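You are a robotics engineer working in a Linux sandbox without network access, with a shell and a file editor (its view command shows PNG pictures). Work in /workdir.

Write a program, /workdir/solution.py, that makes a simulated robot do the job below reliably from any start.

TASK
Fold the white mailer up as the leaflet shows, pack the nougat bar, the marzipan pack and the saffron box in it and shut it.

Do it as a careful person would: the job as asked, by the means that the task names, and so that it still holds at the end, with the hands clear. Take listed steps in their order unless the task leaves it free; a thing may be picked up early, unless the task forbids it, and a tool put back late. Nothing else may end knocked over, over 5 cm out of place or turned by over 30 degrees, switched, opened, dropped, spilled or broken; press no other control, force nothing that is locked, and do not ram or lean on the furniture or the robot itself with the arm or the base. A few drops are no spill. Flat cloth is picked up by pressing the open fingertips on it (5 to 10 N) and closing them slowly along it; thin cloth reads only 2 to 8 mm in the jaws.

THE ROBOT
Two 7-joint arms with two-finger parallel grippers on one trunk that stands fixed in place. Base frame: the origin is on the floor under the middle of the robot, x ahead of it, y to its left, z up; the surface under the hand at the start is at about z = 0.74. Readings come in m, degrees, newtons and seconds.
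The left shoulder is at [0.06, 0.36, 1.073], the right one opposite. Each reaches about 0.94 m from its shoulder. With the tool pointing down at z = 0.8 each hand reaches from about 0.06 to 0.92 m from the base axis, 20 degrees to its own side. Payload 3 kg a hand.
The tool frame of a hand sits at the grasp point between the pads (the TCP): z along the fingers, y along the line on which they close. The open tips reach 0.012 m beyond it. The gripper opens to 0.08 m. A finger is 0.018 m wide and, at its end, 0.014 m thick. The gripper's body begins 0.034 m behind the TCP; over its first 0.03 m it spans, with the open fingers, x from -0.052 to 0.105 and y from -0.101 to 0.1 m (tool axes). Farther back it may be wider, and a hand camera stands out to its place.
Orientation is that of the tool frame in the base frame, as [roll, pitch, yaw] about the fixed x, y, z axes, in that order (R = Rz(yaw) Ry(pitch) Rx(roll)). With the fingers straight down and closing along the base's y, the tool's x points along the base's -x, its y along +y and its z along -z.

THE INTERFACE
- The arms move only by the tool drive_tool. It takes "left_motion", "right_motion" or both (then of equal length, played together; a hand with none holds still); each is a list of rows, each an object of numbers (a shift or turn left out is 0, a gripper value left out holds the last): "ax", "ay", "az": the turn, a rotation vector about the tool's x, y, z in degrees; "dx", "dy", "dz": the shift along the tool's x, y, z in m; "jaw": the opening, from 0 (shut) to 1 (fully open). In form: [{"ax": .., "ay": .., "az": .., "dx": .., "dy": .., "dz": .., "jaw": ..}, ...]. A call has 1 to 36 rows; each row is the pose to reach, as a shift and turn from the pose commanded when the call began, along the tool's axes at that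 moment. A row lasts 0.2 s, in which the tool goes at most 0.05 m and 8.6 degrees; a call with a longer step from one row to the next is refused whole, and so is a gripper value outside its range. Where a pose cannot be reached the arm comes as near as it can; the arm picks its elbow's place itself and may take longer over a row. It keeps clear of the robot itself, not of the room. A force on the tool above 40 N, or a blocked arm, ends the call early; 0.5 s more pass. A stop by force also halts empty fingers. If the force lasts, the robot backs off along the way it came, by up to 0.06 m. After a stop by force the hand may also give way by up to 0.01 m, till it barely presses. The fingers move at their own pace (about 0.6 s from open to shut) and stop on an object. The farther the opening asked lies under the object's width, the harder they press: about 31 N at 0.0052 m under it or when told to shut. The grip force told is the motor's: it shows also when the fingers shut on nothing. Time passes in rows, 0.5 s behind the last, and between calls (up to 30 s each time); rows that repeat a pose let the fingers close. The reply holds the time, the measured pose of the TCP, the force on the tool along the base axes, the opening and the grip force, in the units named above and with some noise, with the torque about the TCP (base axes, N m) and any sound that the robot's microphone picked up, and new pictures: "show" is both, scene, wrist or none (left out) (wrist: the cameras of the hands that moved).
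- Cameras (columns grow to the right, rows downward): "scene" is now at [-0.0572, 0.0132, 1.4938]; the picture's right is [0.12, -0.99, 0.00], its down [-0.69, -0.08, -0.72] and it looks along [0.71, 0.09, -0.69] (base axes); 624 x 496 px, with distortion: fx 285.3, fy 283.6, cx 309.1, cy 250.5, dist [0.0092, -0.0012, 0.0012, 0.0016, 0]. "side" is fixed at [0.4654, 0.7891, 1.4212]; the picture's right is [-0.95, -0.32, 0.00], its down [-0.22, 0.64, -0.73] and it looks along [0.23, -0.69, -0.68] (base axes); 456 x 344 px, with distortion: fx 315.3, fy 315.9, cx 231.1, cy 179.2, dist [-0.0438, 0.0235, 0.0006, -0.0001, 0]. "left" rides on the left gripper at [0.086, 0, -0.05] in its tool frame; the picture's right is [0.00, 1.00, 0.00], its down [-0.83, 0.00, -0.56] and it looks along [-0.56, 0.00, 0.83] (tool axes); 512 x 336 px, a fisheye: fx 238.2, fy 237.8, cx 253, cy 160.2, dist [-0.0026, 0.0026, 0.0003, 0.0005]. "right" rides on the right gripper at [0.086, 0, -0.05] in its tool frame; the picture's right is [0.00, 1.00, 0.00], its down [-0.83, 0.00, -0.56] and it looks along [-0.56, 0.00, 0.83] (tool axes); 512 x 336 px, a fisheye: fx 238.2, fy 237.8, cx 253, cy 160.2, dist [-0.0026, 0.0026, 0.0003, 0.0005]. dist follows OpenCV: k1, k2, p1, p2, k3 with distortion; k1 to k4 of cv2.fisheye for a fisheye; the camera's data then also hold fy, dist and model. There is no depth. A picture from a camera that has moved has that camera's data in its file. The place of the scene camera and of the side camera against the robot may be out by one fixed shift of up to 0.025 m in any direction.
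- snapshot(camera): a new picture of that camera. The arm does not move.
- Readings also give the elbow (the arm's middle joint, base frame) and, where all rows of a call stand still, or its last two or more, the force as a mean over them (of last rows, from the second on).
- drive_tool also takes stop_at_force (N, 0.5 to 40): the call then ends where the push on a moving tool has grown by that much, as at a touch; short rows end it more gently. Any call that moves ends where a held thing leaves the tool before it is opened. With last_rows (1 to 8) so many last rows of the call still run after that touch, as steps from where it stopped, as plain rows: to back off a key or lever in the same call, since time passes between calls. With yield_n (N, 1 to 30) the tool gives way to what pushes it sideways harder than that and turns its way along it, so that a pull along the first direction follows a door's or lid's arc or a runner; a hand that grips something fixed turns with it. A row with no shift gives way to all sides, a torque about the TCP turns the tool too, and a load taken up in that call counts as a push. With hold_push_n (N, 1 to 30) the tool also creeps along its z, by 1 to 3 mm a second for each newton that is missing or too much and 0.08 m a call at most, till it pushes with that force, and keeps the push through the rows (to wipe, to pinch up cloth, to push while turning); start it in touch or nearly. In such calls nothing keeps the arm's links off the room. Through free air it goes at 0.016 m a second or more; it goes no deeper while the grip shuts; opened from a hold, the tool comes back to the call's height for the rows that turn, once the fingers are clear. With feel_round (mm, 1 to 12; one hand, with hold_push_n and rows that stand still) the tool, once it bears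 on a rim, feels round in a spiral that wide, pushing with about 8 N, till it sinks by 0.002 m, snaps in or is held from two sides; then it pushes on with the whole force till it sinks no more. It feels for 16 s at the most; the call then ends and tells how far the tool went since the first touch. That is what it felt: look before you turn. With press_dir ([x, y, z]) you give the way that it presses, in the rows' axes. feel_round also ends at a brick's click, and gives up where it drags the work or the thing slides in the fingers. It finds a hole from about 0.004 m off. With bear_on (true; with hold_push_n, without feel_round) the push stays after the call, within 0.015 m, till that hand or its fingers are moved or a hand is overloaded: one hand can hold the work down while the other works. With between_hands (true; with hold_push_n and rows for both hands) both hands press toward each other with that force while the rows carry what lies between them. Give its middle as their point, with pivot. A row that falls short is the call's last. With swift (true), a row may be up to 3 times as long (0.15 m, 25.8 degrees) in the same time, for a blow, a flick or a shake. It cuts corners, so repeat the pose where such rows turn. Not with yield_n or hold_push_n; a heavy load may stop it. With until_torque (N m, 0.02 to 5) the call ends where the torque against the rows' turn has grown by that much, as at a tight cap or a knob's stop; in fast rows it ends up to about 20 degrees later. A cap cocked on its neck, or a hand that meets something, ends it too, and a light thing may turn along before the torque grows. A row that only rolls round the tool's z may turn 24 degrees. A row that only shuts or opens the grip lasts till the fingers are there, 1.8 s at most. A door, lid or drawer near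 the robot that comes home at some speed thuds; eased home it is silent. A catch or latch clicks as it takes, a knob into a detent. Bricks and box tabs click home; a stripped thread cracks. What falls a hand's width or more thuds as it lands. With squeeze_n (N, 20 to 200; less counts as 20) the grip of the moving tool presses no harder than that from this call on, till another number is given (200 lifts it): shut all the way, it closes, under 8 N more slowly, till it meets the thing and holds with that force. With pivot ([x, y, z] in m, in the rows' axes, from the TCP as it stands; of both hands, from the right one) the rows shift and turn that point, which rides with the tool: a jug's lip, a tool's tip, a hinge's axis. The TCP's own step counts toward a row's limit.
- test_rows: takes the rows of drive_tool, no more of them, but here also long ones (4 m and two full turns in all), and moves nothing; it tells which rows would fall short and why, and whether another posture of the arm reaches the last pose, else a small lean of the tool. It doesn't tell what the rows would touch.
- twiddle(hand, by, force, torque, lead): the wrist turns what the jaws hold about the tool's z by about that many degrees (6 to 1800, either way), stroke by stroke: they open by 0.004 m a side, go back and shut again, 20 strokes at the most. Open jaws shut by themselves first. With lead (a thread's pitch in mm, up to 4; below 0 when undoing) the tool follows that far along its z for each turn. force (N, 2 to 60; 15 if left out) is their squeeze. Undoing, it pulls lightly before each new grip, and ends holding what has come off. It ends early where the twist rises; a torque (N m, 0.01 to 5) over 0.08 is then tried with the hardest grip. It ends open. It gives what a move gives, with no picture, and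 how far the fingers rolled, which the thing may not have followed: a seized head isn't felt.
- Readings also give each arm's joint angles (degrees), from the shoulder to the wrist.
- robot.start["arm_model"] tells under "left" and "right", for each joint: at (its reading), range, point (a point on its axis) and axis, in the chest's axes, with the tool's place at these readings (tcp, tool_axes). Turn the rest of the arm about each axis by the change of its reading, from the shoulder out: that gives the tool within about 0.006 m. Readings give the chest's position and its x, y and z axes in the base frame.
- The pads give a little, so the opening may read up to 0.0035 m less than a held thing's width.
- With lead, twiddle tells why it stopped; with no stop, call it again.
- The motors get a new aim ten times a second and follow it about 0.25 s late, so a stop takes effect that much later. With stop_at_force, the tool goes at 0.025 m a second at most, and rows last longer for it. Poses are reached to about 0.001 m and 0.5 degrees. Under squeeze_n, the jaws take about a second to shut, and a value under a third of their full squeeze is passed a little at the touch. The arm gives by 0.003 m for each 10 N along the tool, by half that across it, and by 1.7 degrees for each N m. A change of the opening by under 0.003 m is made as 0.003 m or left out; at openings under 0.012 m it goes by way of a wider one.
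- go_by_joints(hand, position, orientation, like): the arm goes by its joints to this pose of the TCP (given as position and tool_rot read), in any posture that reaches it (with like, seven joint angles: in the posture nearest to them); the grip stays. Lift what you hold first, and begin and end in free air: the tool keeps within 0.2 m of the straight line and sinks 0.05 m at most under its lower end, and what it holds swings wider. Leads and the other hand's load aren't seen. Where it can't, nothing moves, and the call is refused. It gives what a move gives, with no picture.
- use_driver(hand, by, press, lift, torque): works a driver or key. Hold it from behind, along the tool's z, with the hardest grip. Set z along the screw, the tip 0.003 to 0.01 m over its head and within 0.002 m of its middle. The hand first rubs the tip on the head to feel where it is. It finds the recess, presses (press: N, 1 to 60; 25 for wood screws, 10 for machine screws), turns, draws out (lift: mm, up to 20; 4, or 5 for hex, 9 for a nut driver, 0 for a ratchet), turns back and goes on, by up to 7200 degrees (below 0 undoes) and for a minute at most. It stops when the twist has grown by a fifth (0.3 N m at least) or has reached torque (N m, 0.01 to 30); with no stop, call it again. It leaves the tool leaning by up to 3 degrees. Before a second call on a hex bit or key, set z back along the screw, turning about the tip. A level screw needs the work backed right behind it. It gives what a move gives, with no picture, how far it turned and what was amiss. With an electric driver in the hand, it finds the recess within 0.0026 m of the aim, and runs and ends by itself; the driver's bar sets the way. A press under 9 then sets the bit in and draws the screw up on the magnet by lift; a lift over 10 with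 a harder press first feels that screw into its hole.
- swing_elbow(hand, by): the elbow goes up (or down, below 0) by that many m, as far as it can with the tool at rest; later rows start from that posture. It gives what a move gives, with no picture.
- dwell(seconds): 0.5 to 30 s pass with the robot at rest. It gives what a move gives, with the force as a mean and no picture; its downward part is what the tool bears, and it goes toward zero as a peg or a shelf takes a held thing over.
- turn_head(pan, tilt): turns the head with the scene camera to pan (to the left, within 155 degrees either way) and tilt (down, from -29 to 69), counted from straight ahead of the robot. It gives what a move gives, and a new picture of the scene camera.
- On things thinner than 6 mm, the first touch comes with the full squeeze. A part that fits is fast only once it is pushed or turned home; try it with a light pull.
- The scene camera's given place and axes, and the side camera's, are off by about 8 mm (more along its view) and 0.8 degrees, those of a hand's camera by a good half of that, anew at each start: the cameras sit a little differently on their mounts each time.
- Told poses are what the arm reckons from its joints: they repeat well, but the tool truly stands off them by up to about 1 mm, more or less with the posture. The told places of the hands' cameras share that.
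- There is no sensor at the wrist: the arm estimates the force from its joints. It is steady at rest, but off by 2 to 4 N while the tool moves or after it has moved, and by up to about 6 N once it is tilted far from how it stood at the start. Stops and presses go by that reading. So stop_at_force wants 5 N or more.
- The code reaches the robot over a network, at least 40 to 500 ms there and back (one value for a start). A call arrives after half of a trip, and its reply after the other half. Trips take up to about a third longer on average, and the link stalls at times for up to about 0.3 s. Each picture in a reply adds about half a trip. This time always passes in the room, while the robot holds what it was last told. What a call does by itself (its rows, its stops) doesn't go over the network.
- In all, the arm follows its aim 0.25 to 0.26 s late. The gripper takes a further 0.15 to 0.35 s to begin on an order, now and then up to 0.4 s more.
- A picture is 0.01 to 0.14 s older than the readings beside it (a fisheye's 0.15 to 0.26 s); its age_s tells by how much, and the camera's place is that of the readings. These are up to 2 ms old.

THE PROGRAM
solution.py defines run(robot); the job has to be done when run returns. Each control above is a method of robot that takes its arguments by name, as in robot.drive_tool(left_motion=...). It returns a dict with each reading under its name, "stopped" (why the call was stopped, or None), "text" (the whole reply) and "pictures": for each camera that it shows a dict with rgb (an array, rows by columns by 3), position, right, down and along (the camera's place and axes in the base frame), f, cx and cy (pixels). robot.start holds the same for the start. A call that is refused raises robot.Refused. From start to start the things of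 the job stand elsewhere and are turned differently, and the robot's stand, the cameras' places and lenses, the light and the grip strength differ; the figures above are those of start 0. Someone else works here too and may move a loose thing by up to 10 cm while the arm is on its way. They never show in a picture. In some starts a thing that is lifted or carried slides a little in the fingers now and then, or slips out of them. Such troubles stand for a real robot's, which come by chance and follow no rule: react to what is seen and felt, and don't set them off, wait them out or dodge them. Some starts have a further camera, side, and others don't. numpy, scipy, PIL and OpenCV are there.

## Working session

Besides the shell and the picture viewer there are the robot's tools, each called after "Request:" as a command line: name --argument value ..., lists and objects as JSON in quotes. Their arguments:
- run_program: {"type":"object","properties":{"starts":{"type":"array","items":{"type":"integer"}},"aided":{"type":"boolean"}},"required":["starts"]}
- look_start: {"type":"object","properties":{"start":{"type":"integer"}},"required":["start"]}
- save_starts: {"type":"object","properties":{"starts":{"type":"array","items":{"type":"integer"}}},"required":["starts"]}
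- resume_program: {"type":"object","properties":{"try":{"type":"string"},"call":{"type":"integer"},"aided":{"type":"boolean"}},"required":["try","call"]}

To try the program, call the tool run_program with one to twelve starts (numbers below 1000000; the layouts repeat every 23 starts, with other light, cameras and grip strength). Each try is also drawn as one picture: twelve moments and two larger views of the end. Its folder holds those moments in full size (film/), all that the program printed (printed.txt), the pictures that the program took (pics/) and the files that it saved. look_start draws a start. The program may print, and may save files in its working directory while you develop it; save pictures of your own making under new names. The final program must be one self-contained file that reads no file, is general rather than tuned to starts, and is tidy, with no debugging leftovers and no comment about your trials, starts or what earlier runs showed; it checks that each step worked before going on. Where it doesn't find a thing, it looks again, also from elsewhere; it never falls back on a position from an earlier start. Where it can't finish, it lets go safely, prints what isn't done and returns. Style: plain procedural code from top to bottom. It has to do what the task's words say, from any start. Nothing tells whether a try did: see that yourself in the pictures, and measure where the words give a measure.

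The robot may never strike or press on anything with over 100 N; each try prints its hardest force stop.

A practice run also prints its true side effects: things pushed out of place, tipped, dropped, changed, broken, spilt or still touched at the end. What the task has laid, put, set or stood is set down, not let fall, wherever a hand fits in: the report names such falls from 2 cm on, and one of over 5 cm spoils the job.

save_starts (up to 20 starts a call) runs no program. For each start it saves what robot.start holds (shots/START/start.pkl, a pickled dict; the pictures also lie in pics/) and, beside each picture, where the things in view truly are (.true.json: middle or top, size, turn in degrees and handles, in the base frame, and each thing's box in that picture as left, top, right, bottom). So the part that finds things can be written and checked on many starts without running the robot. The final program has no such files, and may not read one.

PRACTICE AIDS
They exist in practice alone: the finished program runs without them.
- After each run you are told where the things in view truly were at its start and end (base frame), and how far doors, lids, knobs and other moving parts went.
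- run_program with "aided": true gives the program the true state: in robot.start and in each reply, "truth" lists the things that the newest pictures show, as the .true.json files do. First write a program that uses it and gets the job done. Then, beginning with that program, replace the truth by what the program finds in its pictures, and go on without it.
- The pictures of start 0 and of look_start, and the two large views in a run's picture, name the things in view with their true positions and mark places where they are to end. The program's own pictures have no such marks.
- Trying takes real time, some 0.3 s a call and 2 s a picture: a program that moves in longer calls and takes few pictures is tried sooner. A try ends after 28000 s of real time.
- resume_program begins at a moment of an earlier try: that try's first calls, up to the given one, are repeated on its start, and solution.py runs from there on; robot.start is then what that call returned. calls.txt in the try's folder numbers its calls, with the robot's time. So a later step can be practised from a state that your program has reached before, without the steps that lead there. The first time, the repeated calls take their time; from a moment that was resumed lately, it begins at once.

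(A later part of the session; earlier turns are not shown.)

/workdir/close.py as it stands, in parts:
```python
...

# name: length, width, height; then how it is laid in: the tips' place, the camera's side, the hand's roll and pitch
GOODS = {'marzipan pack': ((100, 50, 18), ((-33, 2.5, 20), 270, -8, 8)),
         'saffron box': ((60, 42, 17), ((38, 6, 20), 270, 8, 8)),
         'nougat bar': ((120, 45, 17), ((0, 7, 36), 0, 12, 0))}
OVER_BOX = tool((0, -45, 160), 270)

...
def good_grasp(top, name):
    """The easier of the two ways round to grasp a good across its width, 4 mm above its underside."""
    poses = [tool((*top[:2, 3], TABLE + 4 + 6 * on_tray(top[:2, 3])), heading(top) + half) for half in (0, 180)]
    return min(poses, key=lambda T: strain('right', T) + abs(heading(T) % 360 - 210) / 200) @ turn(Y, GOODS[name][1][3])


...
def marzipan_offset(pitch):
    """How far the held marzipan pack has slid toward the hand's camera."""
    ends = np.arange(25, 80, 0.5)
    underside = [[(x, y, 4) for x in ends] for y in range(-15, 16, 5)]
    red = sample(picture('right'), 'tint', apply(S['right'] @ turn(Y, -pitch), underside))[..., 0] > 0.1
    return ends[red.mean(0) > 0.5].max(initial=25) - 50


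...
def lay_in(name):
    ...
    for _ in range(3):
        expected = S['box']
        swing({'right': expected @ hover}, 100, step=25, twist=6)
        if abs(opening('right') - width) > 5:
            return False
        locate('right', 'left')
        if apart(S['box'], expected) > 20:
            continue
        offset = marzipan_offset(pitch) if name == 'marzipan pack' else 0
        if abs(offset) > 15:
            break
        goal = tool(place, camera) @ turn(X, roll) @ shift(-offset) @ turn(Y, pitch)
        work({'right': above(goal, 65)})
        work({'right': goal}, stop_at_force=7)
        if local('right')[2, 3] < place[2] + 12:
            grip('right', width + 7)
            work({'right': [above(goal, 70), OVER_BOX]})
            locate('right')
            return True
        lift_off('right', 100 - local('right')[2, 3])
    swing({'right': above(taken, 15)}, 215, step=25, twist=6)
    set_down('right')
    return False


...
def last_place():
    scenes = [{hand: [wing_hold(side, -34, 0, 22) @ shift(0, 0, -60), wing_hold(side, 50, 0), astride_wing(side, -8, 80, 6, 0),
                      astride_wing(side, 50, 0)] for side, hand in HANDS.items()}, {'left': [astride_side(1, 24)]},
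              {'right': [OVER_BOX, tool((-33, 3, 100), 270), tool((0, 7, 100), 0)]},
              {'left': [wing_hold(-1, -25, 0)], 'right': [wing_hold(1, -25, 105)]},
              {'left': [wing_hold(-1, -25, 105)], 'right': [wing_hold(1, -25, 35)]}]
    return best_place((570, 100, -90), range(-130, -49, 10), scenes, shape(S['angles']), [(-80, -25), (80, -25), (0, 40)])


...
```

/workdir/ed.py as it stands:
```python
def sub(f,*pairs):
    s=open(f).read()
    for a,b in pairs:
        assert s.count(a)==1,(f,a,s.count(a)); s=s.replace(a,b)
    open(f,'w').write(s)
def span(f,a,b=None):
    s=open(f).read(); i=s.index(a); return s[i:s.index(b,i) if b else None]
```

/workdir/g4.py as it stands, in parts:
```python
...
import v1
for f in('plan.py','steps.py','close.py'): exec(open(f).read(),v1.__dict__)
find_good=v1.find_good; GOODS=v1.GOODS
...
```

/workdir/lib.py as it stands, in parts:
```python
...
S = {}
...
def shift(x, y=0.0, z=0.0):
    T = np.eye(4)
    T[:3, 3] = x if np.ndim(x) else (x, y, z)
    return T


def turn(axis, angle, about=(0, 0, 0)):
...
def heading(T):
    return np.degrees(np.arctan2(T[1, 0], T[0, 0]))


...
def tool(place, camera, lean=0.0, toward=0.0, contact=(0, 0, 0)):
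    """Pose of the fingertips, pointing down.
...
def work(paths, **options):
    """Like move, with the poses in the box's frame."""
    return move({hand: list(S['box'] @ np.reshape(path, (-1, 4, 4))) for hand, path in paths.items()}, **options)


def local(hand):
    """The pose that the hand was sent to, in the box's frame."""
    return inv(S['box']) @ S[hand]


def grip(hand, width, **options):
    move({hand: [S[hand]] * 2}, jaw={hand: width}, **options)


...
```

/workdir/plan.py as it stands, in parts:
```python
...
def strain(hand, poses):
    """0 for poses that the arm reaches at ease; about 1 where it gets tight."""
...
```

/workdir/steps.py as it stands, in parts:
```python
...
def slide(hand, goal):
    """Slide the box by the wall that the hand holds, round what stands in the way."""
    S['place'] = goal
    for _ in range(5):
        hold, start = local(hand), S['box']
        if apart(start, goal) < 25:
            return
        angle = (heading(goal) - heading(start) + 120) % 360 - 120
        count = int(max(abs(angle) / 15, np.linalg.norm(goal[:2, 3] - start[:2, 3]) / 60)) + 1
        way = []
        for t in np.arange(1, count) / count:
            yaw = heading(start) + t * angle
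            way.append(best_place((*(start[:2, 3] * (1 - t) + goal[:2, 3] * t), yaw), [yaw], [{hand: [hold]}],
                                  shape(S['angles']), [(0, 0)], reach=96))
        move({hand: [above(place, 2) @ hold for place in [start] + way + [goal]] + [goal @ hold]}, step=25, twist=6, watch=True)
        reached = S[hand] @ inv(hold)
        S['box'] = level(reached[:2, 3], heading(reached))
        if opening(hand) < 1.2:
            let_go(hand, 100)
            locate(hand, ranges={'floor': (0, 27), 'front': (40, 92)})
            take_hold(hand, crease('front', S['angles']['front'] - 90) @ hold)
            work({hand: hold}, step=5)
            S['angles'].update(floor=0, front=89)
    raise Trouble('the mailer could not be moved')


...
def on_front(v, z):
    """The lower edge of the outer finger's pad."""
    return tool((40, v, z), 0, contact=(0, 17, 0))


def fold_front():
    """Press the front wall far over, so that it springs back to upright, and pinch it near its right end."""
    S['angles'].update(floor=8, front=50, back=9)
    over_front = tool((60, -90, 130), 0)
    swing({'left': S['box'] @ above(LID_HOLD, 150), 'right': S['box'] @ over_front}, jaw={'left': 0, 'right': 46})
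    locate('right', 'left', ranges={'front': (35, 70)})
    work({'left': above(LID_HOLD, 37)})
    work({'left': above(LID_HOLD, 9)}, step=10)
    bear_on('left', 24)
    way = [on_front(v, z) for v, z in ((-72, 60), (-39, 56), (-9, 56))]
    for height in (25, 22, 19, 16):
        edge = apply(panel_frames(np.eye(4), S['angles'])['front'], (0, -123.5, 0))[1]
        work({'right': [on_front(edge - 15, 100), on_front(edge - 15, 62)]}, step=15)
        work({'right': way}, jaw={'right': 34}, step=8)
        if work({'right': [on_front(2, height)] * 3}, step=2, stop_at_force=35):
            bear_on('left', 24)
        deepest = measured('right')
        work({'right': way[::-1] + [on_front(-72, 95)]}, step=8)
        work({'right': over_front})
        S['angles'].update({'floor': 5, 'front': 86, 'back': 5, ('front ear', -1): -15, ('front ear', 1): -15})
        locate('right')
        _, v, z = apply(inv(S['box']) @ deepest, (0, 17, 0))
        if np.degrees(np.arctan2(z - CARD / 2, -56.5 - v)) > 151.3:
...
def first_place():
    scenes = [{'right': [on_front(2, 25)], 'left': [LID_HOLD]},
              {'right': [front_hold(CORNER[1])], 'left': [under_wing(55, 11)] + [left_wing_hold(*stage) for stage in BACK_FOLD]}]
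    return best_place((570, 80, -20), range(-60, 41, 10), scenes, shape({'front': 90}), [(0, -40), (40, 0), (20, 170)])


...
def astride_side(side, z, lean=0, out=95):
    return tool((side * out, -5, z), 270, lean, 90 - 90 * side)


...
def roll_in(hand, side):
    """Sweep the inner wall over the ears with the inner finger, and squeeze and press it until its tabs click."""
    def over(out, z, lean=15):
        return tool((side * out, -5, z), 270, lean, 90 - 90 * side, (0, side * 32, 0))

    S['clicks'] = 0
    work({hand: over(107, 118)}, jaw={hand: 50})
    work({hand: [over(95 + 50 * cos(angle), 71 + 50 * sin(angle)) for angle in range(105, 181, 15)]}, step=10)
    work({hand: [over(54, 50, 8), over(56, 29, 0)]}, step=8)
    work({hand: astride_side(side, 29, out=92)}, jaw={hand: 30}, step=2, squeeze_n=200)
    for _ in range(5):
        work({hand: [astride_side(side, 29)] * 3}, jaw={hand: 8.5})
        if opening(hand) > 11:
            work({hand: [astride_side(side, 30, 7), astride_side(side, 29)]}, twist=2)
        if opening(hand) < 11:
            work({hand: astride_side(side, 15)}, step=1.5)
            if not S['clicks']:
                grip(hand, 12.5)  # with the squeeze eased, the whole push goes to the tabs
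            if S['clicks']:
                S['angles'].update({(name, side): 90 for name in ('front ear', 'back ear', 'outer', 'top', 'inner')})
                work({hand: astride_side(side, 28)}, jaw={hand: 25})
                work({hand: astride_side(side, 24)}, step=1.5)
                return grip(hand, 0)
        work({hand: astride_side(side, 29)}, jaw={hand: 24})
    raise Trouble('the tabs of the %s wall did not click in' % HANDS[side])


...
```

```bash
cd /workdir && ./lq 101 | grep -v "^[0-9]*   \." | grep -v -E "slide|survey|plan " | cut -c1-170; for s in 4 0; do echo == $s; grep -E "^[0-9]+   \." runs/101_start$s/log.txt | sed -E 's/l\[[^]]*\] F\[[^]]*\] w[0-9]+ //' | cut -c1-150 | head -24; done; grep -h "40 N\|passed its limit" runs/101*/moves.txt | cut -c1-130
```

```text
== 101_start0
239 good saffron box 0.65 [ 591 -248  754] (array([11.9, -1.3]), -90)
380 END
383 end l[-399  -44  282] F[0 2 0] w40 r[ 91 -14 214] F[-1 -2  0] w0 box [ 1 -1  0] [0 0 0] | FW=89 L=91 TF=88 rI=87 rW=89 mar[-34  -1  12] saf[38  6 11] nou[ 2  3 29]
== 101_start17
99 take_flap ok 142/162 was [ 2 -1] 0 err [ 5.7 -2.4] 0.4 tilt [0 1] est 0  FW=90 BW=48(-4) L=-36(+4)
107 close_left_side ok 96/115 was [ 4 -2] 1 err [3.8 4.8] -0.5 tilt [1 0] est 0  L=-27 lO=23
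368 END
371 end l[-399  -58  280] F[1 0 0] w40 r[ 90  -8 215] F[0 0 0] w0 box [1 0 0] [0 0 0] | FW=89 L=91 TF=88 rI=87 rW=89 mar[-35  -1  12] saf[37  4 11] nou[-1  6 29]
== 101_start3
114 close_left_side ok 92/109 was [1 0] 1 err [3.2 5.2] -0.5 tilt [1 1] est 0  L=-27 lFE=84(-7) lO=22
133 close_left_side ok 69/101 was [0 1] -1 err [3.6 0.9] -0.7   FW=88 L=-12 lT=81(+9) lI=100(-10)
139 fold_flap ok 72/74 was [3 2] -0 err [-4.4  1.6] -0.0   FW=88 L=-56(+3) lT=81(+9) lI=100(-10)
233 good saffron box 0.66 [ 637 -153  754] (array([-8.9,  3.7]), 90)
244 good saffron box 0.61 [ 580 -104  754] (array([1.4, 0.8]), -6)
376 END
379 end l[-90 -13 216] F[-1  2  0] w0 r[537 -79 280] F[ 1 -1  1] w40 box [ 0 -2  0] [0 0 0] | FW=89 L=91 TF=88 lW=89 rW=89 mar[-34   1  12] saf[38  7 11] nou[-3  6 29]
== 101_start4
93 prebend_left ok 181/186 was [2 3] -1 err [-0.4  0.4] -0.3   FW=90 lFE=85(-3) lBE=61(+20)
106 close_left_side ok 78/103 was [2 0] 1 err [-0.3  2.5] 0.3 tilt [1 0] est 0  BW=70(+3) L=-27 lBE=61(+20) lO=22
225 good saffron box 0.78 [ 488 -222  754] (array([10.5, -2.4]), -88)
399 TROUBLE in shut_lid the lid does not stay shut
402 end l[-399  -66  280] F[0 0 0] w40 r[ 89 -11 214] F[ 0  0 -1] w0 box [1 0 0] [0 0 0] | FW=90 L=84 TF=95 rW=89 mar[-33  -3  12] saf[38  5 11] nou[ 2  6 29]
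== 4
190   . r[-33   4  99] F[-1 -2 -1] w49 box [ 1 -1  0] [0 0 0] | FW=89 L=-55 mar[-34   4 104]
197   . r[-32   1  85] F[-2  0  0] w49 box [1 1 0] [0 0 0] | FW=89 L=-55 mar[-33  -1  90]
200   . r[-33   2  65] F[-1  0 -1] w49 box [1 1 0] [0 0 0] | FW=89 L=-55 mar[-33   0  70]
203   . r[-33   2  51] F[ 0  0 -1] w49 box [1 1 0] [0 0 0] | FW=89 L=-55 mar[-32   0  55]
206   . r[-33   2  35] F[0 0 0] w49 box [1 1 0] [0 0 0] | FW=89 L=-55 mar[-33   0  40]
209   . r[-33   2  21] F[0 0 2] w49 box [1 2 2] [-2  0  0] | FW=89 L=-55 mar[-33   0  27]
212   . r[-33   1  21] F[ 0 -1  3] w57 box [1 2 1] [-1  0  0] | FW=89 L=-55 mar[-33   0  12]
215   . r[-33   1  40] F[-1 -1 -1] w57 box [1 3 0] [0 0 0] | FW=89 L=-55 mar[-33   0  12]
218   . r[-33   2  90] F[-2  0  0] w57 box [1 3 0] [0 0 0] | FW=89 L=-55 mar[-33  -1  12]
221   . r[  0 -45 160] F[-1  0  0] w57 box [1 3 0] [0 0 0] | FW=89 L=-55 mar[-33   0  12]
246   . r[ 38   6 100] F[-1 -1 -1] w41 box [ 1 -1  0] [0 0 0] | FW=89 L=-55 mar[-33   0  12] saf[ 38   7 104]
252   . r[38  5 86] F[0 0 0] w41 box [1 0 0] [ 0  0 -1] | FW=89 L=-55 mar[-33   0  12] saf[37  6 89]
255   . r[38  5 66] F[-1 -1  1] w41 box [1 0 0] [ 0  0 -1] | FW=89 L=-55 mar[-33   0  12] saf[37  6 69]
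258   . r[38  5 50] F[-1  0  1] w41 box [1 0 0] [ 0  0 -1] | FW=89 L=-55 mar[-33   0  12] saf[37  6 55]
261   . r[38  6 35] F[-1  0  1] w41 box [1 0 0] [ 0  0 -1] | FW=89 L=-55 mar[-33   0  12] saf[37  6 39]
264   . r[37  6 25] F[-1  0  3] w41 box [1 0 0] [ 0  0 -1] | FW=89 L=-68 mar[-33   0  12] saf[36  7 29]
267   . r[38  6 25] F[-2  0  4] w50 box [1 0 0] [ 0  0 -1] | FW=89 L=-68 mar[-33   0  12] saf[37  7 11]
270   . r[38  5 39] F[-1 -1  0] w50 box [1 0 0] [ 0  0 -1] | FW=89 L=-61 mar[-33   0  12] saf[37  7 11]
273   . r[39  5 89] F[-1 -1 -1] w50 box [1 0 0] [ 0  0 -1] | FW=89 L=-61 mar[-33   0  12] saf[37  7 11]
276   . r[  0 -45 159] F[-1  0  0] w50 box [1 0 0] [ 0  0 -1] | FW=89 L=-61 mar[-33  -1  12] saf[37  7 11]
289   . r[363  82 101] F[-1 -1  0] w44 box [ 0 -1  0] [0 0 0] |  mar[-33   0  12] saf[37  7 11]
292   . r[230  11 100] F[-1  0 -1] w44 box [ 1 -1  0] [0 0 0] | FW=89 L=-61 TF=52 mar[-33   0  12] saf[37  7 11]
295   . r[  0   7 100] F[ 1 -1 -1] w44 box [ 0 -1  0] [0 0 0] | FW=89 L=-61 mar[-33  -1  12] saf[37  7 11] nou[  1   8 104]
301   . r[  0   8 102] F[ 1  0 -2] w44 box [-1  1  0] [0 0 0] | FW=89 L=-61 mar[-33  -1  12] saf[37  7 11] nou[  2   6 105]
== 0
198   . r[268  64 100] F[-1 -1 -1] w49 box [-1  0  0] [0 0 0] | L=-56 TF=52 rI=87
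201   . r[230  10 101] F[-2 -1 -3] w49 box [-1  0  0] [0 0 0] | FW=89 L=-56 TF=52 rI=87
204   . r[-32   2 100] F[-1 -2 -4] w49 box [-1  0  0] [0 0 0] | FW=89 L=-56 rI=87 mar[-31   2 105]
211   . r[-34   1  86] F[-1  0 -2] w49 box [0 0 0] [0 0 0] | FW=89 L=-56 rI=87 mar[-32   1  90]
214   . r[-33   1  64] F[-1 -3 -2] w49 box [0 0 0] [0 0 0] | FW=89 L=-56 rI=87 mar[-32   1  70]
217   . r[-33   1  50] F[-1 -2  0] w49 box [0 0 0] [0 0 0] | FW=89 L=-56 rI=87 mar[-32   1  55]
220   . r[-33   1  35] F[-1 -3  0] w49 box [0 0 0] [0 0 0] | FW=89 L=-56 rI=87 mar[-32   0  40]
223   . r[-33   2  21] F[-1 -3  0] w49 box [0 0 3] [-3  0  0] | FW=89 L=-55 rI=87 mar[-33   1  27]
226   . r[-34   2  21] F[-1 -4  1] w57 box [0 1 2] [-2  0  0] | FW=89 L=-55 rI=87 mar[-33   1  14]
229   . r[-33   1  40] F[-2 -3 -1] w57 box [1 2 0] [0 0 0] | FW=89 L=-55 rI=87 mar[-34   0  12]
232   . r[-33   1  89] F[-2 -3 -1] w57 box [1 2 0] [0 0 0] | FW=89 L=-55 rI=87 mar[-34   0  12]
235   . r[ -1 -45 159] F[-2 -2 -2] w57 box [1 2 0] [0 0 0] | FW=89 L=-55 rI=87 mar[-34   0  12]
251   . r[38  5 98] F[-2 -1  0] w42 box [ 1 -1  0] [0 0 0] | FW=89 L=-55 rI=87 mar[-34   0  12] saf[37  5 98]
257   . r[38  7 87] F[-2 -2  0] w42 box [ 1 -1  0] [ 0  0 -1] | FW=89 L=-55 rI=87 mar[-34   0  12] saf[37  7 85]
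260   . r[38  7 65] F[-1  0  1] w42 box [ 1 -1  0] [ 0  0 -1] | FW=89 L=-55 rI=87 mar[-34   0  12] saf[37  7 65]
263   . r[38  6 51] F[ 1 -2  0] w42 box [ 1 -1  0] [ 0  0 -1] | FW=89 L=-55 rI=87 mar[-34   0  12] saf[38  7 50]
266   . r[38  6 35] F[0 0 0] w42 box [ 1 -1  0] [ 0  0 -1] | FW=89 L=-55 rI=87 mar[-34   0  12] saf[37  7 35]
269   . r[38  8 25] F[0 1 6] w42 box [ 1 -1  0] [ 0  0 -1] | FW=89 L=-74 rI=87 mar[-34   0  12] saf[37  9 24]
272   . r[37  9 26] F[ 0 -1  2] w49 box [1 0 0] [ 0  0 -1] | FW=89 L=-67 rI=87 mar[-34   1  12] saf[37  9 11]
275   . r[39  7 40] F[ 1 -2 -2] w49 box [1 0 0] [ 0  0 -1] | FW=89 L=-61 rI=87 mar[-34   1  12] saf[37  9 11]
278   . r[38  7 91] F[ 1 -2 -1] w49 box [1 0 0] [ 0  0 -1] | FW=89 L=-61 rI=87 mar[-34   1  12] saf[37  9 11]
281   . r[  0 -45 160] F[-1 -2 -1] w49 box [1 0 0] [ 0  0 -1] | FW=89 L=-61 rI=87 mar[-34   1  12] saf[37  9 11]
294   . r[230  97 100] F[-1 -1  0] w43 box [-2 -2  0] [0 0 0] | FW=89 L=-61 TF=51 rI=87 mar[-34   0  12] saf[37  9 11]
297   . r[230   9 100] F[ 0  1 -2] w43 box [-2 -2  0] [0 0 0] | FW=89 L=-61 TF=51 rI=87 mar[-34   0  12] saf[37  9 11]
50 fold_front/play l[ 32 196   6] F[-1  0  6] w10 r[42 13 35] F[-1  0  3] w34 [  -2   44    6  103   19   39 -123] [  35   56    7
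50 fold_front/play l[ 32 197   6] F[3 3 2] w1 r[44 14 34] F[1 1 7] w34 [-41  57  44 102 -31  43 -94] [  31   65   18   61  -20   5
```

```bash
cd /workdir && grep -E "^[0-9]+   \." runs/101_start4/log.txt | sed -E 's/l\[[^]]*\] F\[[^]]*\] w[0-9]+ //' | cut -c1-150 | tail -8; grep -h roll_in runs/101*/moves.txt | grep -E "click|grip/" | cut -c1-105,160-; grep -h -A3 "^2[0-9][0-9] lay_in" runs/101_start3/moves.txt | grep -i -B2 -A2 "left the tool\|thud" | cut -c1-100,160-260
```

```text
304   . r[ 0  8 82] F[ 0  0 -1] w44 box [-1  1  0] [0 0 0] | FW=89 L=-61 mar[-33  -1  12] saf[37  7 11] nou[ 2  7 85]
307   . r[ 0  7 66] F[-1  0 -1] w44 box [-1  1  0] [0 0 0] | FW=89 L=-61 mar[-33  -1  12] saf[37  7 11] nou[ 3  7 70]
310   . r[ 0  8 51] F[-1 -1  0] w44 box [-1  0  0] [0 0 0] | FW=89 mar[-33   0  12] saf[37  7 11] nou[ 2  7 55]
313   . r[ 0  8 36] F[ 0 -1 -1] w44 box [-1  0  0] [0 0 0] | FW=89 mar[-33   0  12] saf[37  7 11] nou[ 2  7 40]
316   . r[ 0  8 36] F[ 0 -1  0] w52 box [-1  0  0] [0 0 0] | FW=89 mar[-33   0  12] saf[38  7 11] nou[ 3  8 29]
319   . r[ 0  8 56] F[ 0 -1 -1] w52 box [-1  1  0] [0 0 0] | FW=89 L=-61 mar[-33  -1  12] saf[38  7 11] nou[ 3  8 29]
322   . r[  0   7 106] F[-1 -1 -1] w52 box [-1  1  0] [0 0 0] | FW=89 L=-61 mar[-33  -1  12] saf[38  7 11] nou[ 3  8 29]
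325   . r[  0 -45 161] F[-1 -1  0] w52 box [-1  1  0] [0 0 0] | FW=89 L=-61 mar[-33  -1  12] saf[38  7 11] nou[ 3  8 29]
126 roll_in/close_left_side l[ 44  77 209] F[-1  0 -6] w3 r[-94  -3  25] F[-4 -5 23] w9 [  2  23  18 104 ck, click
129 grip/roll_in l[ 45  78 209] F[ 0 -1 -3] w3 r[-94  -5  26] F[-1  0  5] w9 [  2  24  18 103   4  64   1
171 roll_in/close_right_side l[94 -5 24] F[ 4  1 22] w10 r[-65 -58  45] F[ 1  3 -3] w3 [ -56   65   66  1d: click, click
174 grip/roll_in l[94 -4 24] F[-1 -1  2] w9 r[-65 -58  45] F[ 2  3 -2] w3 [ -56   65   66  123  -79   57 
117 roll_in/close_left_side l[ 42  76 208] F[4 2 3] w3 r[-96  -3  25] F[-7 -7 19] w10 [ -6  27  30 101  -, click
120 grip/roll_in l[ 42  75 208] F[3 1 2] w3 r[-96  -5  25] F[-3 -1  1] w9 [ -6  27  30 101  -3  63   7] [
162 roll_in/close_right_side l[95 -5 24] F[ 3  6 25] w10 r[-66 -58  45] F[ 0  1 -3] w3 [ -57   65   66  1d: click, click
165 grip/roll_in l[95 -5 24] F[-2 -1  2] w9 r[-66 -58  45] F[ 1  2 -2] w3 [ -57   65   66  124  -80   57 
124 grip/roll_in l[ 40  75 208] F[ 3  1 -1] w3 r[-95  -4  27] F[2 0 2] w12 [-10  26  27 102  -2  64   0] 
127 roll_in/close_left_side l[ 40  75 209] F[4 3 0] w3 r[-95  -4  26] F[-3 -7 22] w10 [-10  26  27 102  -, click
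130 grip/roll_in l[ 40  75 209] F[2 3 2] w3 r[-95  -5  26] F[-1 -1  4] w9 [-10  26  27 102  -2  64   0] [
171 roll_in/close_right_side l[94 -6 24] F[ 6  1 20] w10 r[-65 -58  44] F[-1 -1  1] w3 [ -58   67   67  1d: click, click
174 grip/roll_in l[94 -5 25] F[ 3 -2 -2] w9 r[-65 -59  44] F[-2 -3  2] w3 [ -58   66   67  121  -79   59 
118 roll_in/close_left_side l[ 45  78 208] F[-1  1 -5] w3 r[-94  -4  25] F[-1 -3 21] w9 [  5  26  20 100 ck, click
121 grip/roll_in l[ 45  78 208] F[-1  1 -3] w3 r[-94  -4  26] F[1 1 3] w9 [  5  26  20 100   3  64   6] [
163 roll_in/close_right_side l[95 -6 24] F[ 3  4 24] w10 r[-64 -59  46] F[ 2  0 -2] w3 [ -56   64   66  1d: click, click
166 grip/roll_in l[95 -5 24] F[-1 -1  0] w9 r[-64 -59  46] F[ 1  0 -1] w3 [ -56   64   66  125  -80   57 
```

```bash
cd /workdir && grep -h -E "^(12[0-9]|13[01]) " runs/101_start3/moves.txt | sed -E 's/l\[[^]]*\] F\[[^]]*\] w[0-9]+ //; s/\[[^]]*\] \[[^]]*\] *(heard|stopped|$)/\1/' | cut -c1-200
```

```text
120 roll_in/close_left_side r[-87  -5  29] F[1 0 2] w50 
121 roll_in/close_left_side r[-91  -6  28] F[3 0 0] w30 
122 roll_in/close_left_side r[-95  -5  28] F[-2 -1  2] w10 
123 roll_in/close_left_side r[-95  -4  26] F[-4 -9 25] w10 
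124 grip/roll_in r[-95  -4  27] F[2 0 2] w12 
125 roll_in/close_left_side r[-95  -5  28] F[2 0 0] w24 
126 roll_in/close_left_side r[-95  -6  28] F[1 0 0] w9 
127 roll_in/close_left_side r[-95  -4  26] F[-3 -7 22] w10 heard: click, click
128 roll_in/close_left_side r[-95  -5  27] F[3 0 0] w24 
129 roll_in/close_left_side r[-95  -5  26] F[ 2 -2  5] w24 
130 grip/roll_in r[-95  -5  26] F[-1 -1  4] w9 
```

```bash
cd /workdir && python3 - <<'E'
from ed import *
sub('steps.py',("""            work({hand: astride_side(side, 15)}, step=1.5)
            if not S['clicks']:
                grip(hand, 12.5)  # with the squeeze eased, the whole push goes to the tabs
""","""            work({hand: astride_side(side, depth)}, step=1.5, stop_at_force=34)
"""),
("""    for _ in range(5):
        work({hand: [astride_side(side, 29)] * 3}""","""    for depth in (15, 14, 12, 11, 11, 11):
        work({hand: [astride_side(side, 29)] * 3}"""),
("((-72, 60), (-39, 56), (-9, 56))","((-72, 60), (-39, 56), (-12, 55))"),
("for height in (25, 22, 19, 16):","for height in (22, 19, 16, 14):"),
("[on_front(2, height)] * 3","[on_front(-3, height)] * 3"),
("[on_front(2, 25)]","[on_front(-3, 22)]"))
sub('close.py',
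("""# name: length, width, height; then how it is laid in: the tips' place, the camera's side, the hand's roll and pitch
GOODS = {'marzipan pack': ((100, 50, 18), ((-33, 2.5, 20), 270, -8, 8)),
         'saffron box': ((60, 42, 17), ((38, 6, 20), 270, 8, 8)),
         'nougat bar': ((120, 45, 17), ((0, 7, 36), 0, 12, 0))}
""","""# name: length, width, height; then how it is lowered in: its place, the camera's side, the hand's roll and pitch
GOODS = {'marzipan pack': ((100, 50, 18), ((-33, 1, 20), 270, -8, 8)),
         'saffron box': ((60, 42, 17), ((38, -10, 20), 270, 8, 8)),
         'nougat bar': ((120, 45, 17), ((0, 1, 36), 0, 12, 0))}
OFF_CENTRE = {'marzipan pack': 11}  # it has to reach the back wall before the hand does
"""),
("""    return min(poses, key=lambda T: strain('right', T) + abs(heading(T) % 360 - 210) / 200) @ turn(Y, GOODS[name][1][3])
""","""    pose = min(poses, key=lambda T: strain('right', T) + abs(heading(T) % 360 - 210) / 200)
    return pose @ shift(OFF_CENTRE.get(name, 0)) @ turn(Y, GOODS[name][1][3])
"""),
('''    """How far the held marzipan pack has slid toward the hand's camera."""''','''    """Where the middle of the held marzipan pack is, from the fingers toward the hand's camera."""'''),
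("ends = np.arange(25, 80, 0.5)","ends = np.arange(22, 80, 0.5)"),
("max(initial=25) - 50","max(initial=22) - 50"),
("""        offset = marzipan_offset(pitch) if name == 'marzipan pack' else 0
        if abs(offset) > 15:
""","""        offset = marzipan_offset(pitch) if name == 'marzipan pack' else 0
        if not -23 < offset < 1:
"""),
("""            grip('right', width + 7)
""","""            work({'right': shift(0, 6) @ local('right')}, step=2)  # out of the way of the tuck flap
            grip('right', width + 7)
"""),
("tool((-33, 3, 100), 270), tool((0, 7, 100), 0)]","tool((-33, 1, 100), 270), tool((0, 1, 100), 0)]"))
E
./mk "verbose=('lay_in',),goods=True"
```

```text
(no output)
```

Request:
run_program --starts '[5,7,9,13]' --aided true

```text
start 5: the program ran to its end; ended at 796 s after 457 calls; force stops 0; side effects: none; picture: runs/102_start5/film.png
truly, at the start (base frame, m): white mailer middle [0.532, 0.056, 0.741], turned -58.0 degrees; nougat bar middle [0.739, -0.361, 0.754], turned -122.0 degrees; white mailer inside top [0.535, 0.058, 0.743], turned -58.0 degrees; marzipan pack middle [0.666, -0.316, 0.755], turned -122.0 degrees; saffron box middle [0.594, -0.271, 0.754], turned -122.0 degrees; white mailer back wall middle [0.608, 0.104, 0.741], turned to -0.0 degrees (shut 90.0, open 0.0); white mailer lid middle [0.683, 0.151, 0.741], turned to -0.0 degrees (shut 90.0, open 0.0); white mailer left back ear middle [0.543, 0.205, 0.741], turned to 0.0 degrees (shut 90.0, open 0.0); white mailer left lid wing middle [0.623, 0.246, 0.741], turned to 0.0 degrees (shut 90.0, open 0.0); white mailer left outer wall middle [0.461, 0.167, 0.741], turned to -0.0 degrees (shut 90.0, open 0.0); white mailer right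 back ear middle [0.671, 0.002, 0.741], turned to 0.0 degrees (shut 90.0, open 0.0); white mailer right lid wing middle [0.742, 0.057, 0.741], turned to 0.0 degrees (shut 90.0, open 0.0); white mailer tuck flap middle [0.754, 0.196, 0.741], turned to -0.0 degrees (shut 90.0, open 0.0); white mailer left wall top middle [0.442, 0.199, 0.741], turned to 0.0 degrees (shut 90.0, open 0.0); white mailer right outer wall middle [0.602, -0.056, 0.741], turned to -0.0 degrees (shut 90.0, open 0.0); white mailer front wall middle [0.456, 0.008, 0.741], turned to 0.0 degrees (shut 90.0, open 0.0)
truly, at the end (base frame, m): white mailer middle [0.494, 0.083, 0.741], turned -90.0 degrees; nougat bar middle [0.507, 0.082, 0.769], turned -88.0 degrees; white mailer inside top [0.498, 0.083, 0.743], turned -90.0 degrees; marzipan pack middle [0.499, 0.116, 0.752], turned 180.0 degrees; saffron box middle [0.498, 0.045, 0.751], turned -180.0 degrees; white mailer right wall top middle [0.494, -0.012, 0.808], turned to 93.8 degrees (shut 90.0, open 0.0); white mailer lid middle [0.495, 0.083, 0.806], turned to 91.0 degrees (shut 90.0, open 0.0); white mailer right lid wing middle [0.495, -0.004, 0.782], turned to 89.1 degrees (shut 90.0, open 0.0); white mailer right inner wall middle [0.494, -0.008, 0.775], turned to 85.6 degrees (shut 90.0, open 0.0); white mailer right outer wall middle [0.494, -0.015, 0.775], turned to 89.6 degrees (shut 90.0, open 0.0); white mailer right front ear middle [0.462, -0.012, 0.774], turned to 89.5 degrees (shut 90.0, open 0.0); white mailer right back ear middle [0.525, -0.012, 0.773], turned to 89.5 degrees (shut 90.0, open 0.0); white mailer tuck flap middle [0.44, 0.083, 0.774], turned to 88.6 degrees (shut 90.0, open 0.0); white mailer front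 wall middle [0.437, 0.083, 0.775], turned to 89.2 degrees (shut 90.0, open 0.0); white mailer back wall middle [0.55, 0.083, 0.775], turned to 91.1 degrees (shut 90.0, open 0.0); white mailer left wall top middle [0.495, 0.178, 0.808], turned to 93.8 degrees (shut 90.0, open 0.0)
truly, parts that move: white mailer back wall turns from 90 (shut) to 0 (open) degrees: -0 at the start, -0 to 91.1 on the way, 91.1 at the end; white mailer lid turns from 90 (shut) to 0 (open) degrees: -0 at the start, -87.8 to 91 on the way, 91 at the end; white mailer left back ear turns from 90 (shut) to 0 (open) degrees: 0 at the start, 0 to 121 on the way, 89.5 at the end; white mailer left lid wing turns from 90 (shut) to 0 (open) degrees: 0 at the start, -1.5 to 91.5 on the way, 89.1 at the end; white mailer left outer wall turns from 90 (shut) to 0 (open) degrees: -0 at the start, -0 to 90.4 on the way, 89.6 at the end; white mailer right back ear turns from 90 (shut) to 0 (open) degrees: 0 at the start, 0 to 172 on the way, 89.5 at the end; white mailer right lid wing turns from 90 (shut) to 0 (open) degrees: 0 at the start, -0.2 to 92.6 on the way, 89.1 at the end; white mailer tuck flap turns from 90 (shut) to 0 (open) degrees: -0 at the start, -0.3 to 149.9 on the way, 88.6 at the end

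start 7: the program ran to its end; ended at 633 s after 346 calls; force stops 0; side effects: none; picture: runs/102_start7/film.png
truly, at the start (base frame, m): white mailer middle [0.663, 0.187, 0.741], turned -13.0 degrees; nougat bar middle [0.764, -0.192, 0.754], turned -98.0 degrees; white mailer inside top [0.663, 0.191, 0.743], turned -13.0 degrees; marzipan pack middle [0.68, -0.18, 0.755], turned -98.0 degrees; saffron box middle [0.596, -0.168, 0.754], turned -98.0 degrees; white mailer left wall top middle [0.498, 0.224, 0.741], turned to 0.0 degrees (shut 90.0, open 0.0); white mailer left inner wall middle [0.462, 0.232, 0.741], turned to 0.0 degrees (shut 90.0, open 0.0); white mailer left outer wall middle [0.534, 0.216, 0.741], turned to -0.0 degrees (shut 90.0, open 0.0); white mailer left front ear middle [0.526, 0.127, 0.741], turned to -0.0 degrees (shut 90.0, open 0.0); goods tray middle [0.68, -0.18, 0.746], turned -98.0 degrees; white mailer left back ear middle [0.565, 0.3, 0.741], turned to 0.0 degrees (shut 90.0, open 0.0); white mailer front wall middle [0.643, 0.099, 0.741], turned to 0.0 degrees (shut 90.0, open 0.0); white mailer back wall middle [0.682, 0.275, 0.741], turned to -0.0 degrees (shut 90.0, open 0.0); white mailer left lid wing middle [0.592, 0.385, 0.741], turned to 0.0 degrees (shut 90.0, open 0.0); white mailer lid middle [0.701, 0.361, 0.741], turned to -0.0 degrees (shut 90.0, open 0.0); white mailer right front ear middle [0.76, 0.074, 0.741], turned to -0.0 degrees (shut 90.0, open 0.0)
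truly, at the end (base frame, m): white mailer middle [0.565, 0.104, 0.741], turned -92.0 degrees; nougat bar middle [0.57, 0.101, 0.769], turned -91.0 degrees; white mailer inside top [0.569, 0.104, 0.743], turned -92.0 degrees; marzipan pack middle [0.571, 0.136, 0.752], turned 177.0 degrees; saffron box middle [0.558, 0.065, 0.751], turned 177.0 degrees; white mailer right wall top middle [0.562, 0.009, 0.808], turned to 91.6 degrees (shut 90.0, open 0.0); white mailer lid middle [0.565, 0.104, 0.806], turned to 91.1 degrees (shut 90.0, open 0.0); white mailer right lid wing middle [0.563, 0.016, 0.782], turned to 89.1 degrees (shut 90.0, open 0.0); white mailer right inner wall middle [0.562, 0.012, 0.775], turned to 87.8 degrees (shut 90.0, open 0.0); white mailer right outer wall middle [0.562, 0.005, 0.775], turned to 89.6 degrees (shut 90.0, open 0.0); white mailer right front ear middle [0.53, 0.01, 0.774], turned to 89.5 degrees (shut 90.0, open 0.0); white mailer right back ear middle [0.592, 0.007, 0.773], turned to 89.5 degrees (shut 90.0, open 0.0); white mailer tuck flap middle [0.511, 0.106, 0.774], turned to 88.5 degrees (shut 90.0, open 0.0); white mailer front wall middle [0.508, 0.106, 0.775], turned to 89.3 degrees (shut 90.0, open 0.0); white mailer back wall middle [0.621, 0.102, 0.775], turned to 91.1 degrees (shut 90.0, open 0.0); white mailer left wall top middle [0.569, 0.199, 0.809], turned to 90.1 degrees (shut 90.0, open 0.0)
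truly, parts that move: white mailer left wall top turns from 90 (shut) to 0 (open) degrees: 0 at the start, -2.1 to 97.9 on the way, 90.1 at the end; white mailer left inner wall turns from 90 (shut) to 0 (open) degrees: 0 at the start, -1.8 to 109.1 on the way, 89.3 at the end; white mailer left outer wall turns from 90 (shut) to 0 (open) degrees: -0 at the start, -0 to 90.4 on the way, 89.6 at the end; white mailer left front ear turns from 90 (shut) to 0 (open) degrees: -0 at the start, -36.6 to 162.2 on the way, 89.5 at the end; white mailer left back ear turns from 90 (shut) to 0 (open) degrees: 0 at the start, 0 to 120.9 on the way, 89.5 at the end; white mailer front wall turns from 90 (shut) to 0 (open) degrees: 0 at the start, 0 to 152 on the way, 89.3 at the end; white mailer back wall turns from 90 (shut) to 0 (open) degrees: -0 at the start, -0 to 91.1 on the way, 91.1 at the end; white mailer left lid wing turns from 90 (shut) to 0 (open) degrees: 0 at the start, -1.5 to 89.1 on the way, 89.1 at the end

start 9: the program ran to its end; ended at 595 s after 333 calls; force stops 0; side effects: none; picture: runs/102_start9/film.png
truly, at the start (base frame, m): white mailer middle [0.608, 0.164, 0.741], turned 40.0 degrees; nougat bar middle [0.639, -0.324, 0.754], turned -153.0 degrees; white mailer inside top [0.605, 0.167, 0.743], turned 40.0 degrees; marzipan pack middle [0.601, -0.248, 0.755], turned -153.0 degrees; saffron box middle [0.562, -0.172, 0.754], turned -153.0 degrees; goods tray middle [0.601, -0.248, 0.746], turned -153.0 degrees; white mailer back wall middle [0.55, 0.233, 0.741], turned to -0.0 degrees (shut 90.0, open 0.0); white mailer left back ear middle [0.459, 0.155, 0.741], turned to 0.0 degrees (shut 90.0, open 0.0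); white mailer left outer wall middle [0.506, 0.08, 0.741], turned to -0.0 degrees (shut 90.0, open 0.0); white mailer lid middle [0.493, 0.301, 0.741], turned to -0.0 degrees (shut 90.0, open 0.0); white mailer front wall middle [0.665, 0.095, 0.741], turned to 0.0 degrees (shut 90.0, open 0.0); white mailer right back ear middle [0.643, 0.309, 0.741], turned to 0.0 degrees (shut 90.0, open 0.0); white mailer right outer wall middle [0.709, 0.248, 0.741], turned to -0.0 degrees (shut 90.0, open 0.0); white mailer left wall top middle [0.478, 0.056, 0.741], turned to 0.0 degrees (shut 90.0, open 0.0); white mailer left lid wing middle [0.408, 0.23, 0.741], turned to 0.0 degrees (shut 90.0, open 0.0); white mailer left front ear middle [0.572, 0.019, 0.741], turned to -0.0 degrees (shut 90.0, open 0.0)
truly, at the end (base frame, m): white mailer middle [0.569, 0.098, 0.741], turned -90.0 degrees; nougat bar middle [0.574, 0.096, 0.769], turned -90.0 degrees; white mailer inside top [0.573, 0.098, 0.743], turned -90.0 degrees; marzipan pack middle [0.573, 0.132, 0.752], turned 179.0 degrees; saffron box middle [0.561, 0.059, 0.751], turned -179.0 degrees; white mailer right wall top middle [0.569, 0.003, 0.808], turned to 92.0 degrees (shut 90.0, open 0.0); white mailer lid middle [0.57, 0.098, 0.807], turned to 90.8 degrees (shut 90.0, open 0.0); white mailer right lid wing middle [0.57, 0.011, 0.782], turned to 89.1 degrees (shut 90.0, open 0.0); white mailer right inner wall middle [0.569, 0.007, 0.775], turned to 87.3 degrees (shut 90.0, open 0.0); white mailer right outer wall middle [0.569, 0.0, 0.775], turned to 89.6 degrees (shut 90.0, open 0.0); white mailer right front ear middle [0.537, 0.003, 0.774], turned to 89.5 degrees (shut 90.0, open 0.0); white mailer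 right back ear middle [0.6, 0.003, 0.773], turned to 89.5 degrees (shut 90.0, open 0.0); white mailer tuck flap middle [0.515, 0.098, 0.775], turned to 88.8 degrees (shut 90.0, open 0.0); white mailer front wall middle [0.512, 0.098, 0.775], turned to 89.3 degrees (shut 90.0, open 0.0); white mailer back wall middle [0.625, 0.098, 0.775], turned to 91.1 degrees (shut 90.0, open 0.0); white mailer left wall top middle [0.57, 0.193, 0.808], turned to 90.9 degrees (shut 90.0, open 0.0)
truly, parts that move: white mailer back wall turns from 90 (shut) to 0 (open) degrees: -0 at the start, -0 to 91.2 on the way, 91.1 at the end; white mailer left back ear turns from 90 (shut) to 0 (open) degrees: 0 at the start, 0 to 122.1 on the way, 89.5 at the end; white mailer left outer wall turns from 90 (shut) to 0 (open) degrees: -0 at the start, -0 to 90.4 on the way, 89.6 at the end; white mailer lid turns from 90 (shut) to 0 (open) degrees: -0 at the start, -90.4 to 90.8 on the way, 90.8 at the end; white mailer front wall turns from 90 (shut) to 0 (open) degrees: 0 at the start, 0 to 152.3 on the way, 89.3 at the end; white mailer right back ear turns from 90 (shut) to 0 (open) degrees: 0 at the start, 0 to 172 on the way, 89.5 at the end; white mailer right outer wall turns from 90 (shut) to 0 (open) degrees: -0 at the start, -0 to 90.3 on the way, 89.6 at the end; white mailer left wall top turns from 90 (shut) to 0 (open) degrees: 0 at the start, 0 to 98 on the way, 90.9 at the end

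start 13: the program ran to its end; ended at 677 s after 341 calls; force stops 0; side effects: none; picture: runs/102_start13/film.png
truly, at the start (base frame, m): white mailer middle [0.683, 0.226, 0.741], turned 11.0 degrees; nougat bar middle [0.765, -0.306, 0.754], turned -151.0 degrees; white mailer inside top [0.682, 0.23, 0.743], turned 11.0 degrees; marzipan pack middle [0.725, -0.231, 0.755], turned -151.0 degrees; saffron box middle [0.684, -0.157, 0.754], turned -151.0 degrees; white mailer back wall middle [0.665, 0.315, 0.741], turned to -0.0 degrees (shut 90.0, open 0.0); white mailer left outer wall middle [0.553, 0.2, 0.741], turned to -0.0 degrees (shut 90.0, open 0.0); white mailer left back ear middle [0.548, 0.29, 0.741], turned to 0.0 degrees (shut 90.0, open 0.0); white mailer front wall middle [0.7, 0.138, 0.741], turned to 0.0 degrees (shut 90.0, open 0.0); white mailer left wall top middle [0.517, 0.193, 0.741], turned to 0.0 degrees (shut 90.0, open 0.0); white mailer left front ear middle [0.583, 0.116, 0.741], turned to -0.0 degrees (shut 90.0, open 0.0); white mailer lid middle [0.647, 0.401, 0.741], turned to -0.0 degrees (shut 90.0, open 0.0); white mailer left inner wall middle [0.482, 0.186, 0.741], turned to 0.0 degrees (shut 90.0, open 0.0); white mailer left lid wing middle [0.538, 0.379, 0.741], turned to 0.0 degrees (shut 90.0, open 0.0); white mailer right back ear middle [0.783, 0.337, 0.741], turned to 0.0 degrees (shut 90.0, open 0.0); white mailer right outer wall middle [0.812, 0.253, 0.741], turned to -0.0 degrees (shut 90.0, open 0.0)
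truly, at the end (base frame, m): white mailer middle [0.57, 0.098, 0.741], turned -90.0 degrees; nougat bar middle [0.574, 0.096, 0.769], turned -90.0 degrees; white mailer inside top [0.574, 0.098, 0.743], turned -90.0 degrees; marzipan pack middle [0.573, 0.132, 0.752], turned 178.0 degrees; saffron box middle [0.562, 0.058, 0.751], turned 178.0 degrees; white mailer right wall top middle [0.569, 0.002, 0.808], turned to 92.7 degrees (shut 90.0, open 0.0); white mailer lid middle [0.57, 0.098, 0.807], turned to 90.2 degrees (shut 90.0, open 0.0); white mailer right lid wing middle [0.57, 0.01, 0.782], turned to 89.1 degrees (shut 90.0, open 0.0); white mailer right inner wall middle [0.569, 0.006, 0.775], turned to 86.7 degrees (shut 90.0, open 0.0); white mailer right outer wall middle [0.569, -0.001, 0.775], turned to 89.6 degrees (shut 90.0, open 0.0); white mailer right front ear middle [0.537, 0.003, 0.774], turned to 89.5 degrees (shut 90.0, open 0.0); white mailer right back ear middle [0.6, 0.002, 0.773], turned to 89.5 degrees (shut 90.0, open 0.0); white mailer tuck flap middle [0.516, 0.098, 0.776], turned to 89.4 degrees (shut 90.0, open 0.0); white mailer front wall middle [0.513, 0.098, 0.775], turned to 89.2 degrees (shut 90.0, open 0.0); white mailer back wall middle [0.626, 0.097, 0.775], turned to 91.1 degrees (shut 90.0, open 0.0); white mailer left wall top middle [0.57, 0.193, 0.808], turned to 91.2 degrees (shut 90.0, open 0.0)
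truly, parts that move: white mailer back wall turns from 90 (shut) to 0 (open) degrees: -0 at the start, -0 to 91.4 on the way, 91.1 at the end; white mailer left outer wall turns from 90 (shut) to 0 (open) degrees: -0 at the start, -0 to 90.4 on the way, 89.6 at the end; white mailer left back ear turns from 90 (shut) to 0 (open) degrees: 0 at the start, 0 to 122.7 on the way, 89.5 at the end; white mailer front wall turns from 90 (shut) to 0 (open) degrees: 0 at the start, 0 to 151.6 on the way, 89.2 at the end; white mailer left wall top turns from 90 (shut) to 0 (open) degrees: 0 at the start, -2.3 to 97.8 on the way, 91.2 at the end; white mailer left front ear turns from 90 (shut) to 0 (open) degrees: -0 at the start, -35 to 164.6 on the way, 89.5 at the end; white mailer lid turns from 90 (shut) to 0 (open) degrees: -0 at the start, -88 to 90.2 on the way, 90.2 at the end; white mailer left inner wall turns from 90 (shut) to 0 (open) degrees: 0 at the start, -2 to 102.4 on the way, 88.2 at the end
```

```bash
cd /workdir
./lq 102 | grep -v "^[0-9]*   \." | grep -v -E "slide|survey|plan " | cut -c1-170; for s in 5 7 9 13; do echo == $s; grep -h "fold_front.*" runs/102_start$s/moves.txt | grep -E "r\[ ?(3|4)[0-9] +-?[0-9]+ +[23][0-9]\]" | cut -c1-85; grep " fold_front" runs/102_start$s/log.txt | grep -o "was [^e]*\|FW=.*" | tr '\n' ' '; echo; done
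```

```text
== 102_start13
217 good saffron box 0.67 [ 684 -157  754] (array([-0.5, -0.1]), -6)
255 good nougat bar 0.68 [ 765 -306  754] (array([ 0.9, 11.7]), 0)
338 END
341 end l[-399  -52  280] F[3 0 0] w40 r[ 91  -9 215] F[ 1 -1 -2] w0 box [0 1 0] [0 0 0] | FW=89 L=90 TF=89 rI=87 rW=89 mar[-34   3  12] saf[40 -7 11] nou[ 2  4 29]
== 102_start5
99 take_flap ok 142/161 was [ 2 -1] -0 err [ 4.9 -2.5] 0.5 tilt [0 2] est 0  FW=90 L=-38(+4) lFE=83(-3)
193 good marzipan pack 0.80 [ 666 -316  755] (array([13.3, -0.2]), -1)
226 good marzipan pack 0.76 [ 664 -315  755] (array([15.8, -0.7]), 0)
228 good marzipan pack 0.71 [ 664 -315  755] (array([26.8, -0.7]), 0)
261 good marzipan pack 0.80 [ 663 -314  755] (array([ 9.9, -0.7]), 1)
401 shut_lid ok 100/118 was [ 0 34] -1 err [-0.8  1.5] -0.9   FW=90 L=8 lW=51(-3) rT=95(-5) rI=85(+5)
415 shut_lid ok 100/117 was [-2 32] 1 err [-0.8  1.5] -0.7   FW=90 L=8 lW=51(-3) rT=95(-5) rI=85(+5)
429 shut_lid ok 99/117 was [ 2 36] -3 err [-0.7  2.6] -0.8   FW=90 L=8 lW=51(-3) rT=95(-5) rI=85(+5)
454 END
457 end l[-400   23  280] F[2 0 1] w40 r[ 90 -12 215] F[-1  1 -1] w0 box [ 1 -1  0] [0 0 0] | FW=89 L=91 TF=89 lT=94 rT=94 rI=86 rW=89 mar[-33   5  12] saf[38  4 11] nou[
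== 102_start7
93 prebend_left ok 141/143 was [0 1] -0 err [-0.6 -0.4] -0.0   FW=90 lBE=61(+29)
106 close_left_side ok 83/98 was [ 2 -1] 1 err [2.4 4.7] -0.5 tilt [1 1] est 0  L=-27 lBE=61(+29) lO=22
179 good marzipan pack 0.80 [ 680 -180  755] (array([ 7.8, -1.3]), -1)
278 lay_in ok 60/101 was [0 0] -0 err [ 1.4 -1.6] 0.3   FW=89 L=-56
343 END
346 end l[-398  -60  280] F[ 2  0 -1] w40 r[ 90  -7 215] F[2 0 0] w0 box [1 0 0] [0 0 0] | FW=89 L=91 TF=88 rW=89 mar[-33   5  12] saf[39 -6 11] nou[ 2  5 29]
== 102_start9
106 close_left_side ok 91/116 was [2 0] 0 err [4.4 6. ] -0.6 tilt [1 0] est 0  L=-27 lO=22
174 pack_goods ok 51/87 was [-1  3] -0 err [0.5 0.4] -0.3   FW=89 L=-57 rI=87(+3)
216 good saffron box 0.68 [ 562 -172  754] (array([-0.8,  0.4]), -6)
247 good nougat bar 0.70 [ 639 -324  754] (array([-0.9, 11.1]), 0)
330 END
333 end l[-400  -51  281] F[1 1 1] w40 r[ 90  -8 215] F[0 2 1] w0 box [0 0 0] [0 0 0] | FW=89 L=91 TF=89 rW=89 mar[-34   4  12] saf[39 -8 11] nou[ 2  5 29]
== 5
44 fold_front/play l[ 33 201   5] F[-2  4 23] w0 r[43  9 27] F[ -1 -19  13] w39 [  -6
51 fold_front/play l[ 29 196   5] F[-1  4 24] w0 r[41 10 27] F[ -2 -20  18] w38 [  -6
was [  3 -15] 3  FW=46  was [-3 -6] -0  FW=83  was [ 0 -1] -0  FW=87  
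== 7
43 fold_front/play l[ 32 202   5] F[-5  5 23] w0 r[42  8 28] F[  0 -22  15] w36 [   5
50 fold_front/play l[ 31 197   5] F[-4  6 23] w0 r[41 10 28] F[ -4 -21  19] w36 [   5
was [ -3 -18] 1  FW=45  was [-3 -6] -0  FW=84  was [-2 -1] -0  FW=88  
== 9
43 fold_front/play l[ 32 200   5] F[-4  7 24] w0 r[43  8 28] F[  2 -19  14] w36 [   2
50 fold_front/play l[ 30 196   5] F[-3  8 23] w0 r[42  9 27] F[ -2 -18  20] w36 [   2
was [  1 -18] 1  FW=46  was [-3 -5] 0  FW=84  was [-1 -1] -0  FW=88  
== 13
43 fold_front/play l[ 32 199   6] F[-3  1 23] w0 r[44  9 28] F[  1 -18  17] w37 [   4
50 fold_front/play l[ 31 196   6] F[-3  1 23] w0 r[42 10 28] F[ -3 -17  21] w37 [   4
was [  0 -17] 3  FW=46  was [-2 -4] -0  FW=84  was [ 0 -1] -0  FW=88  
```

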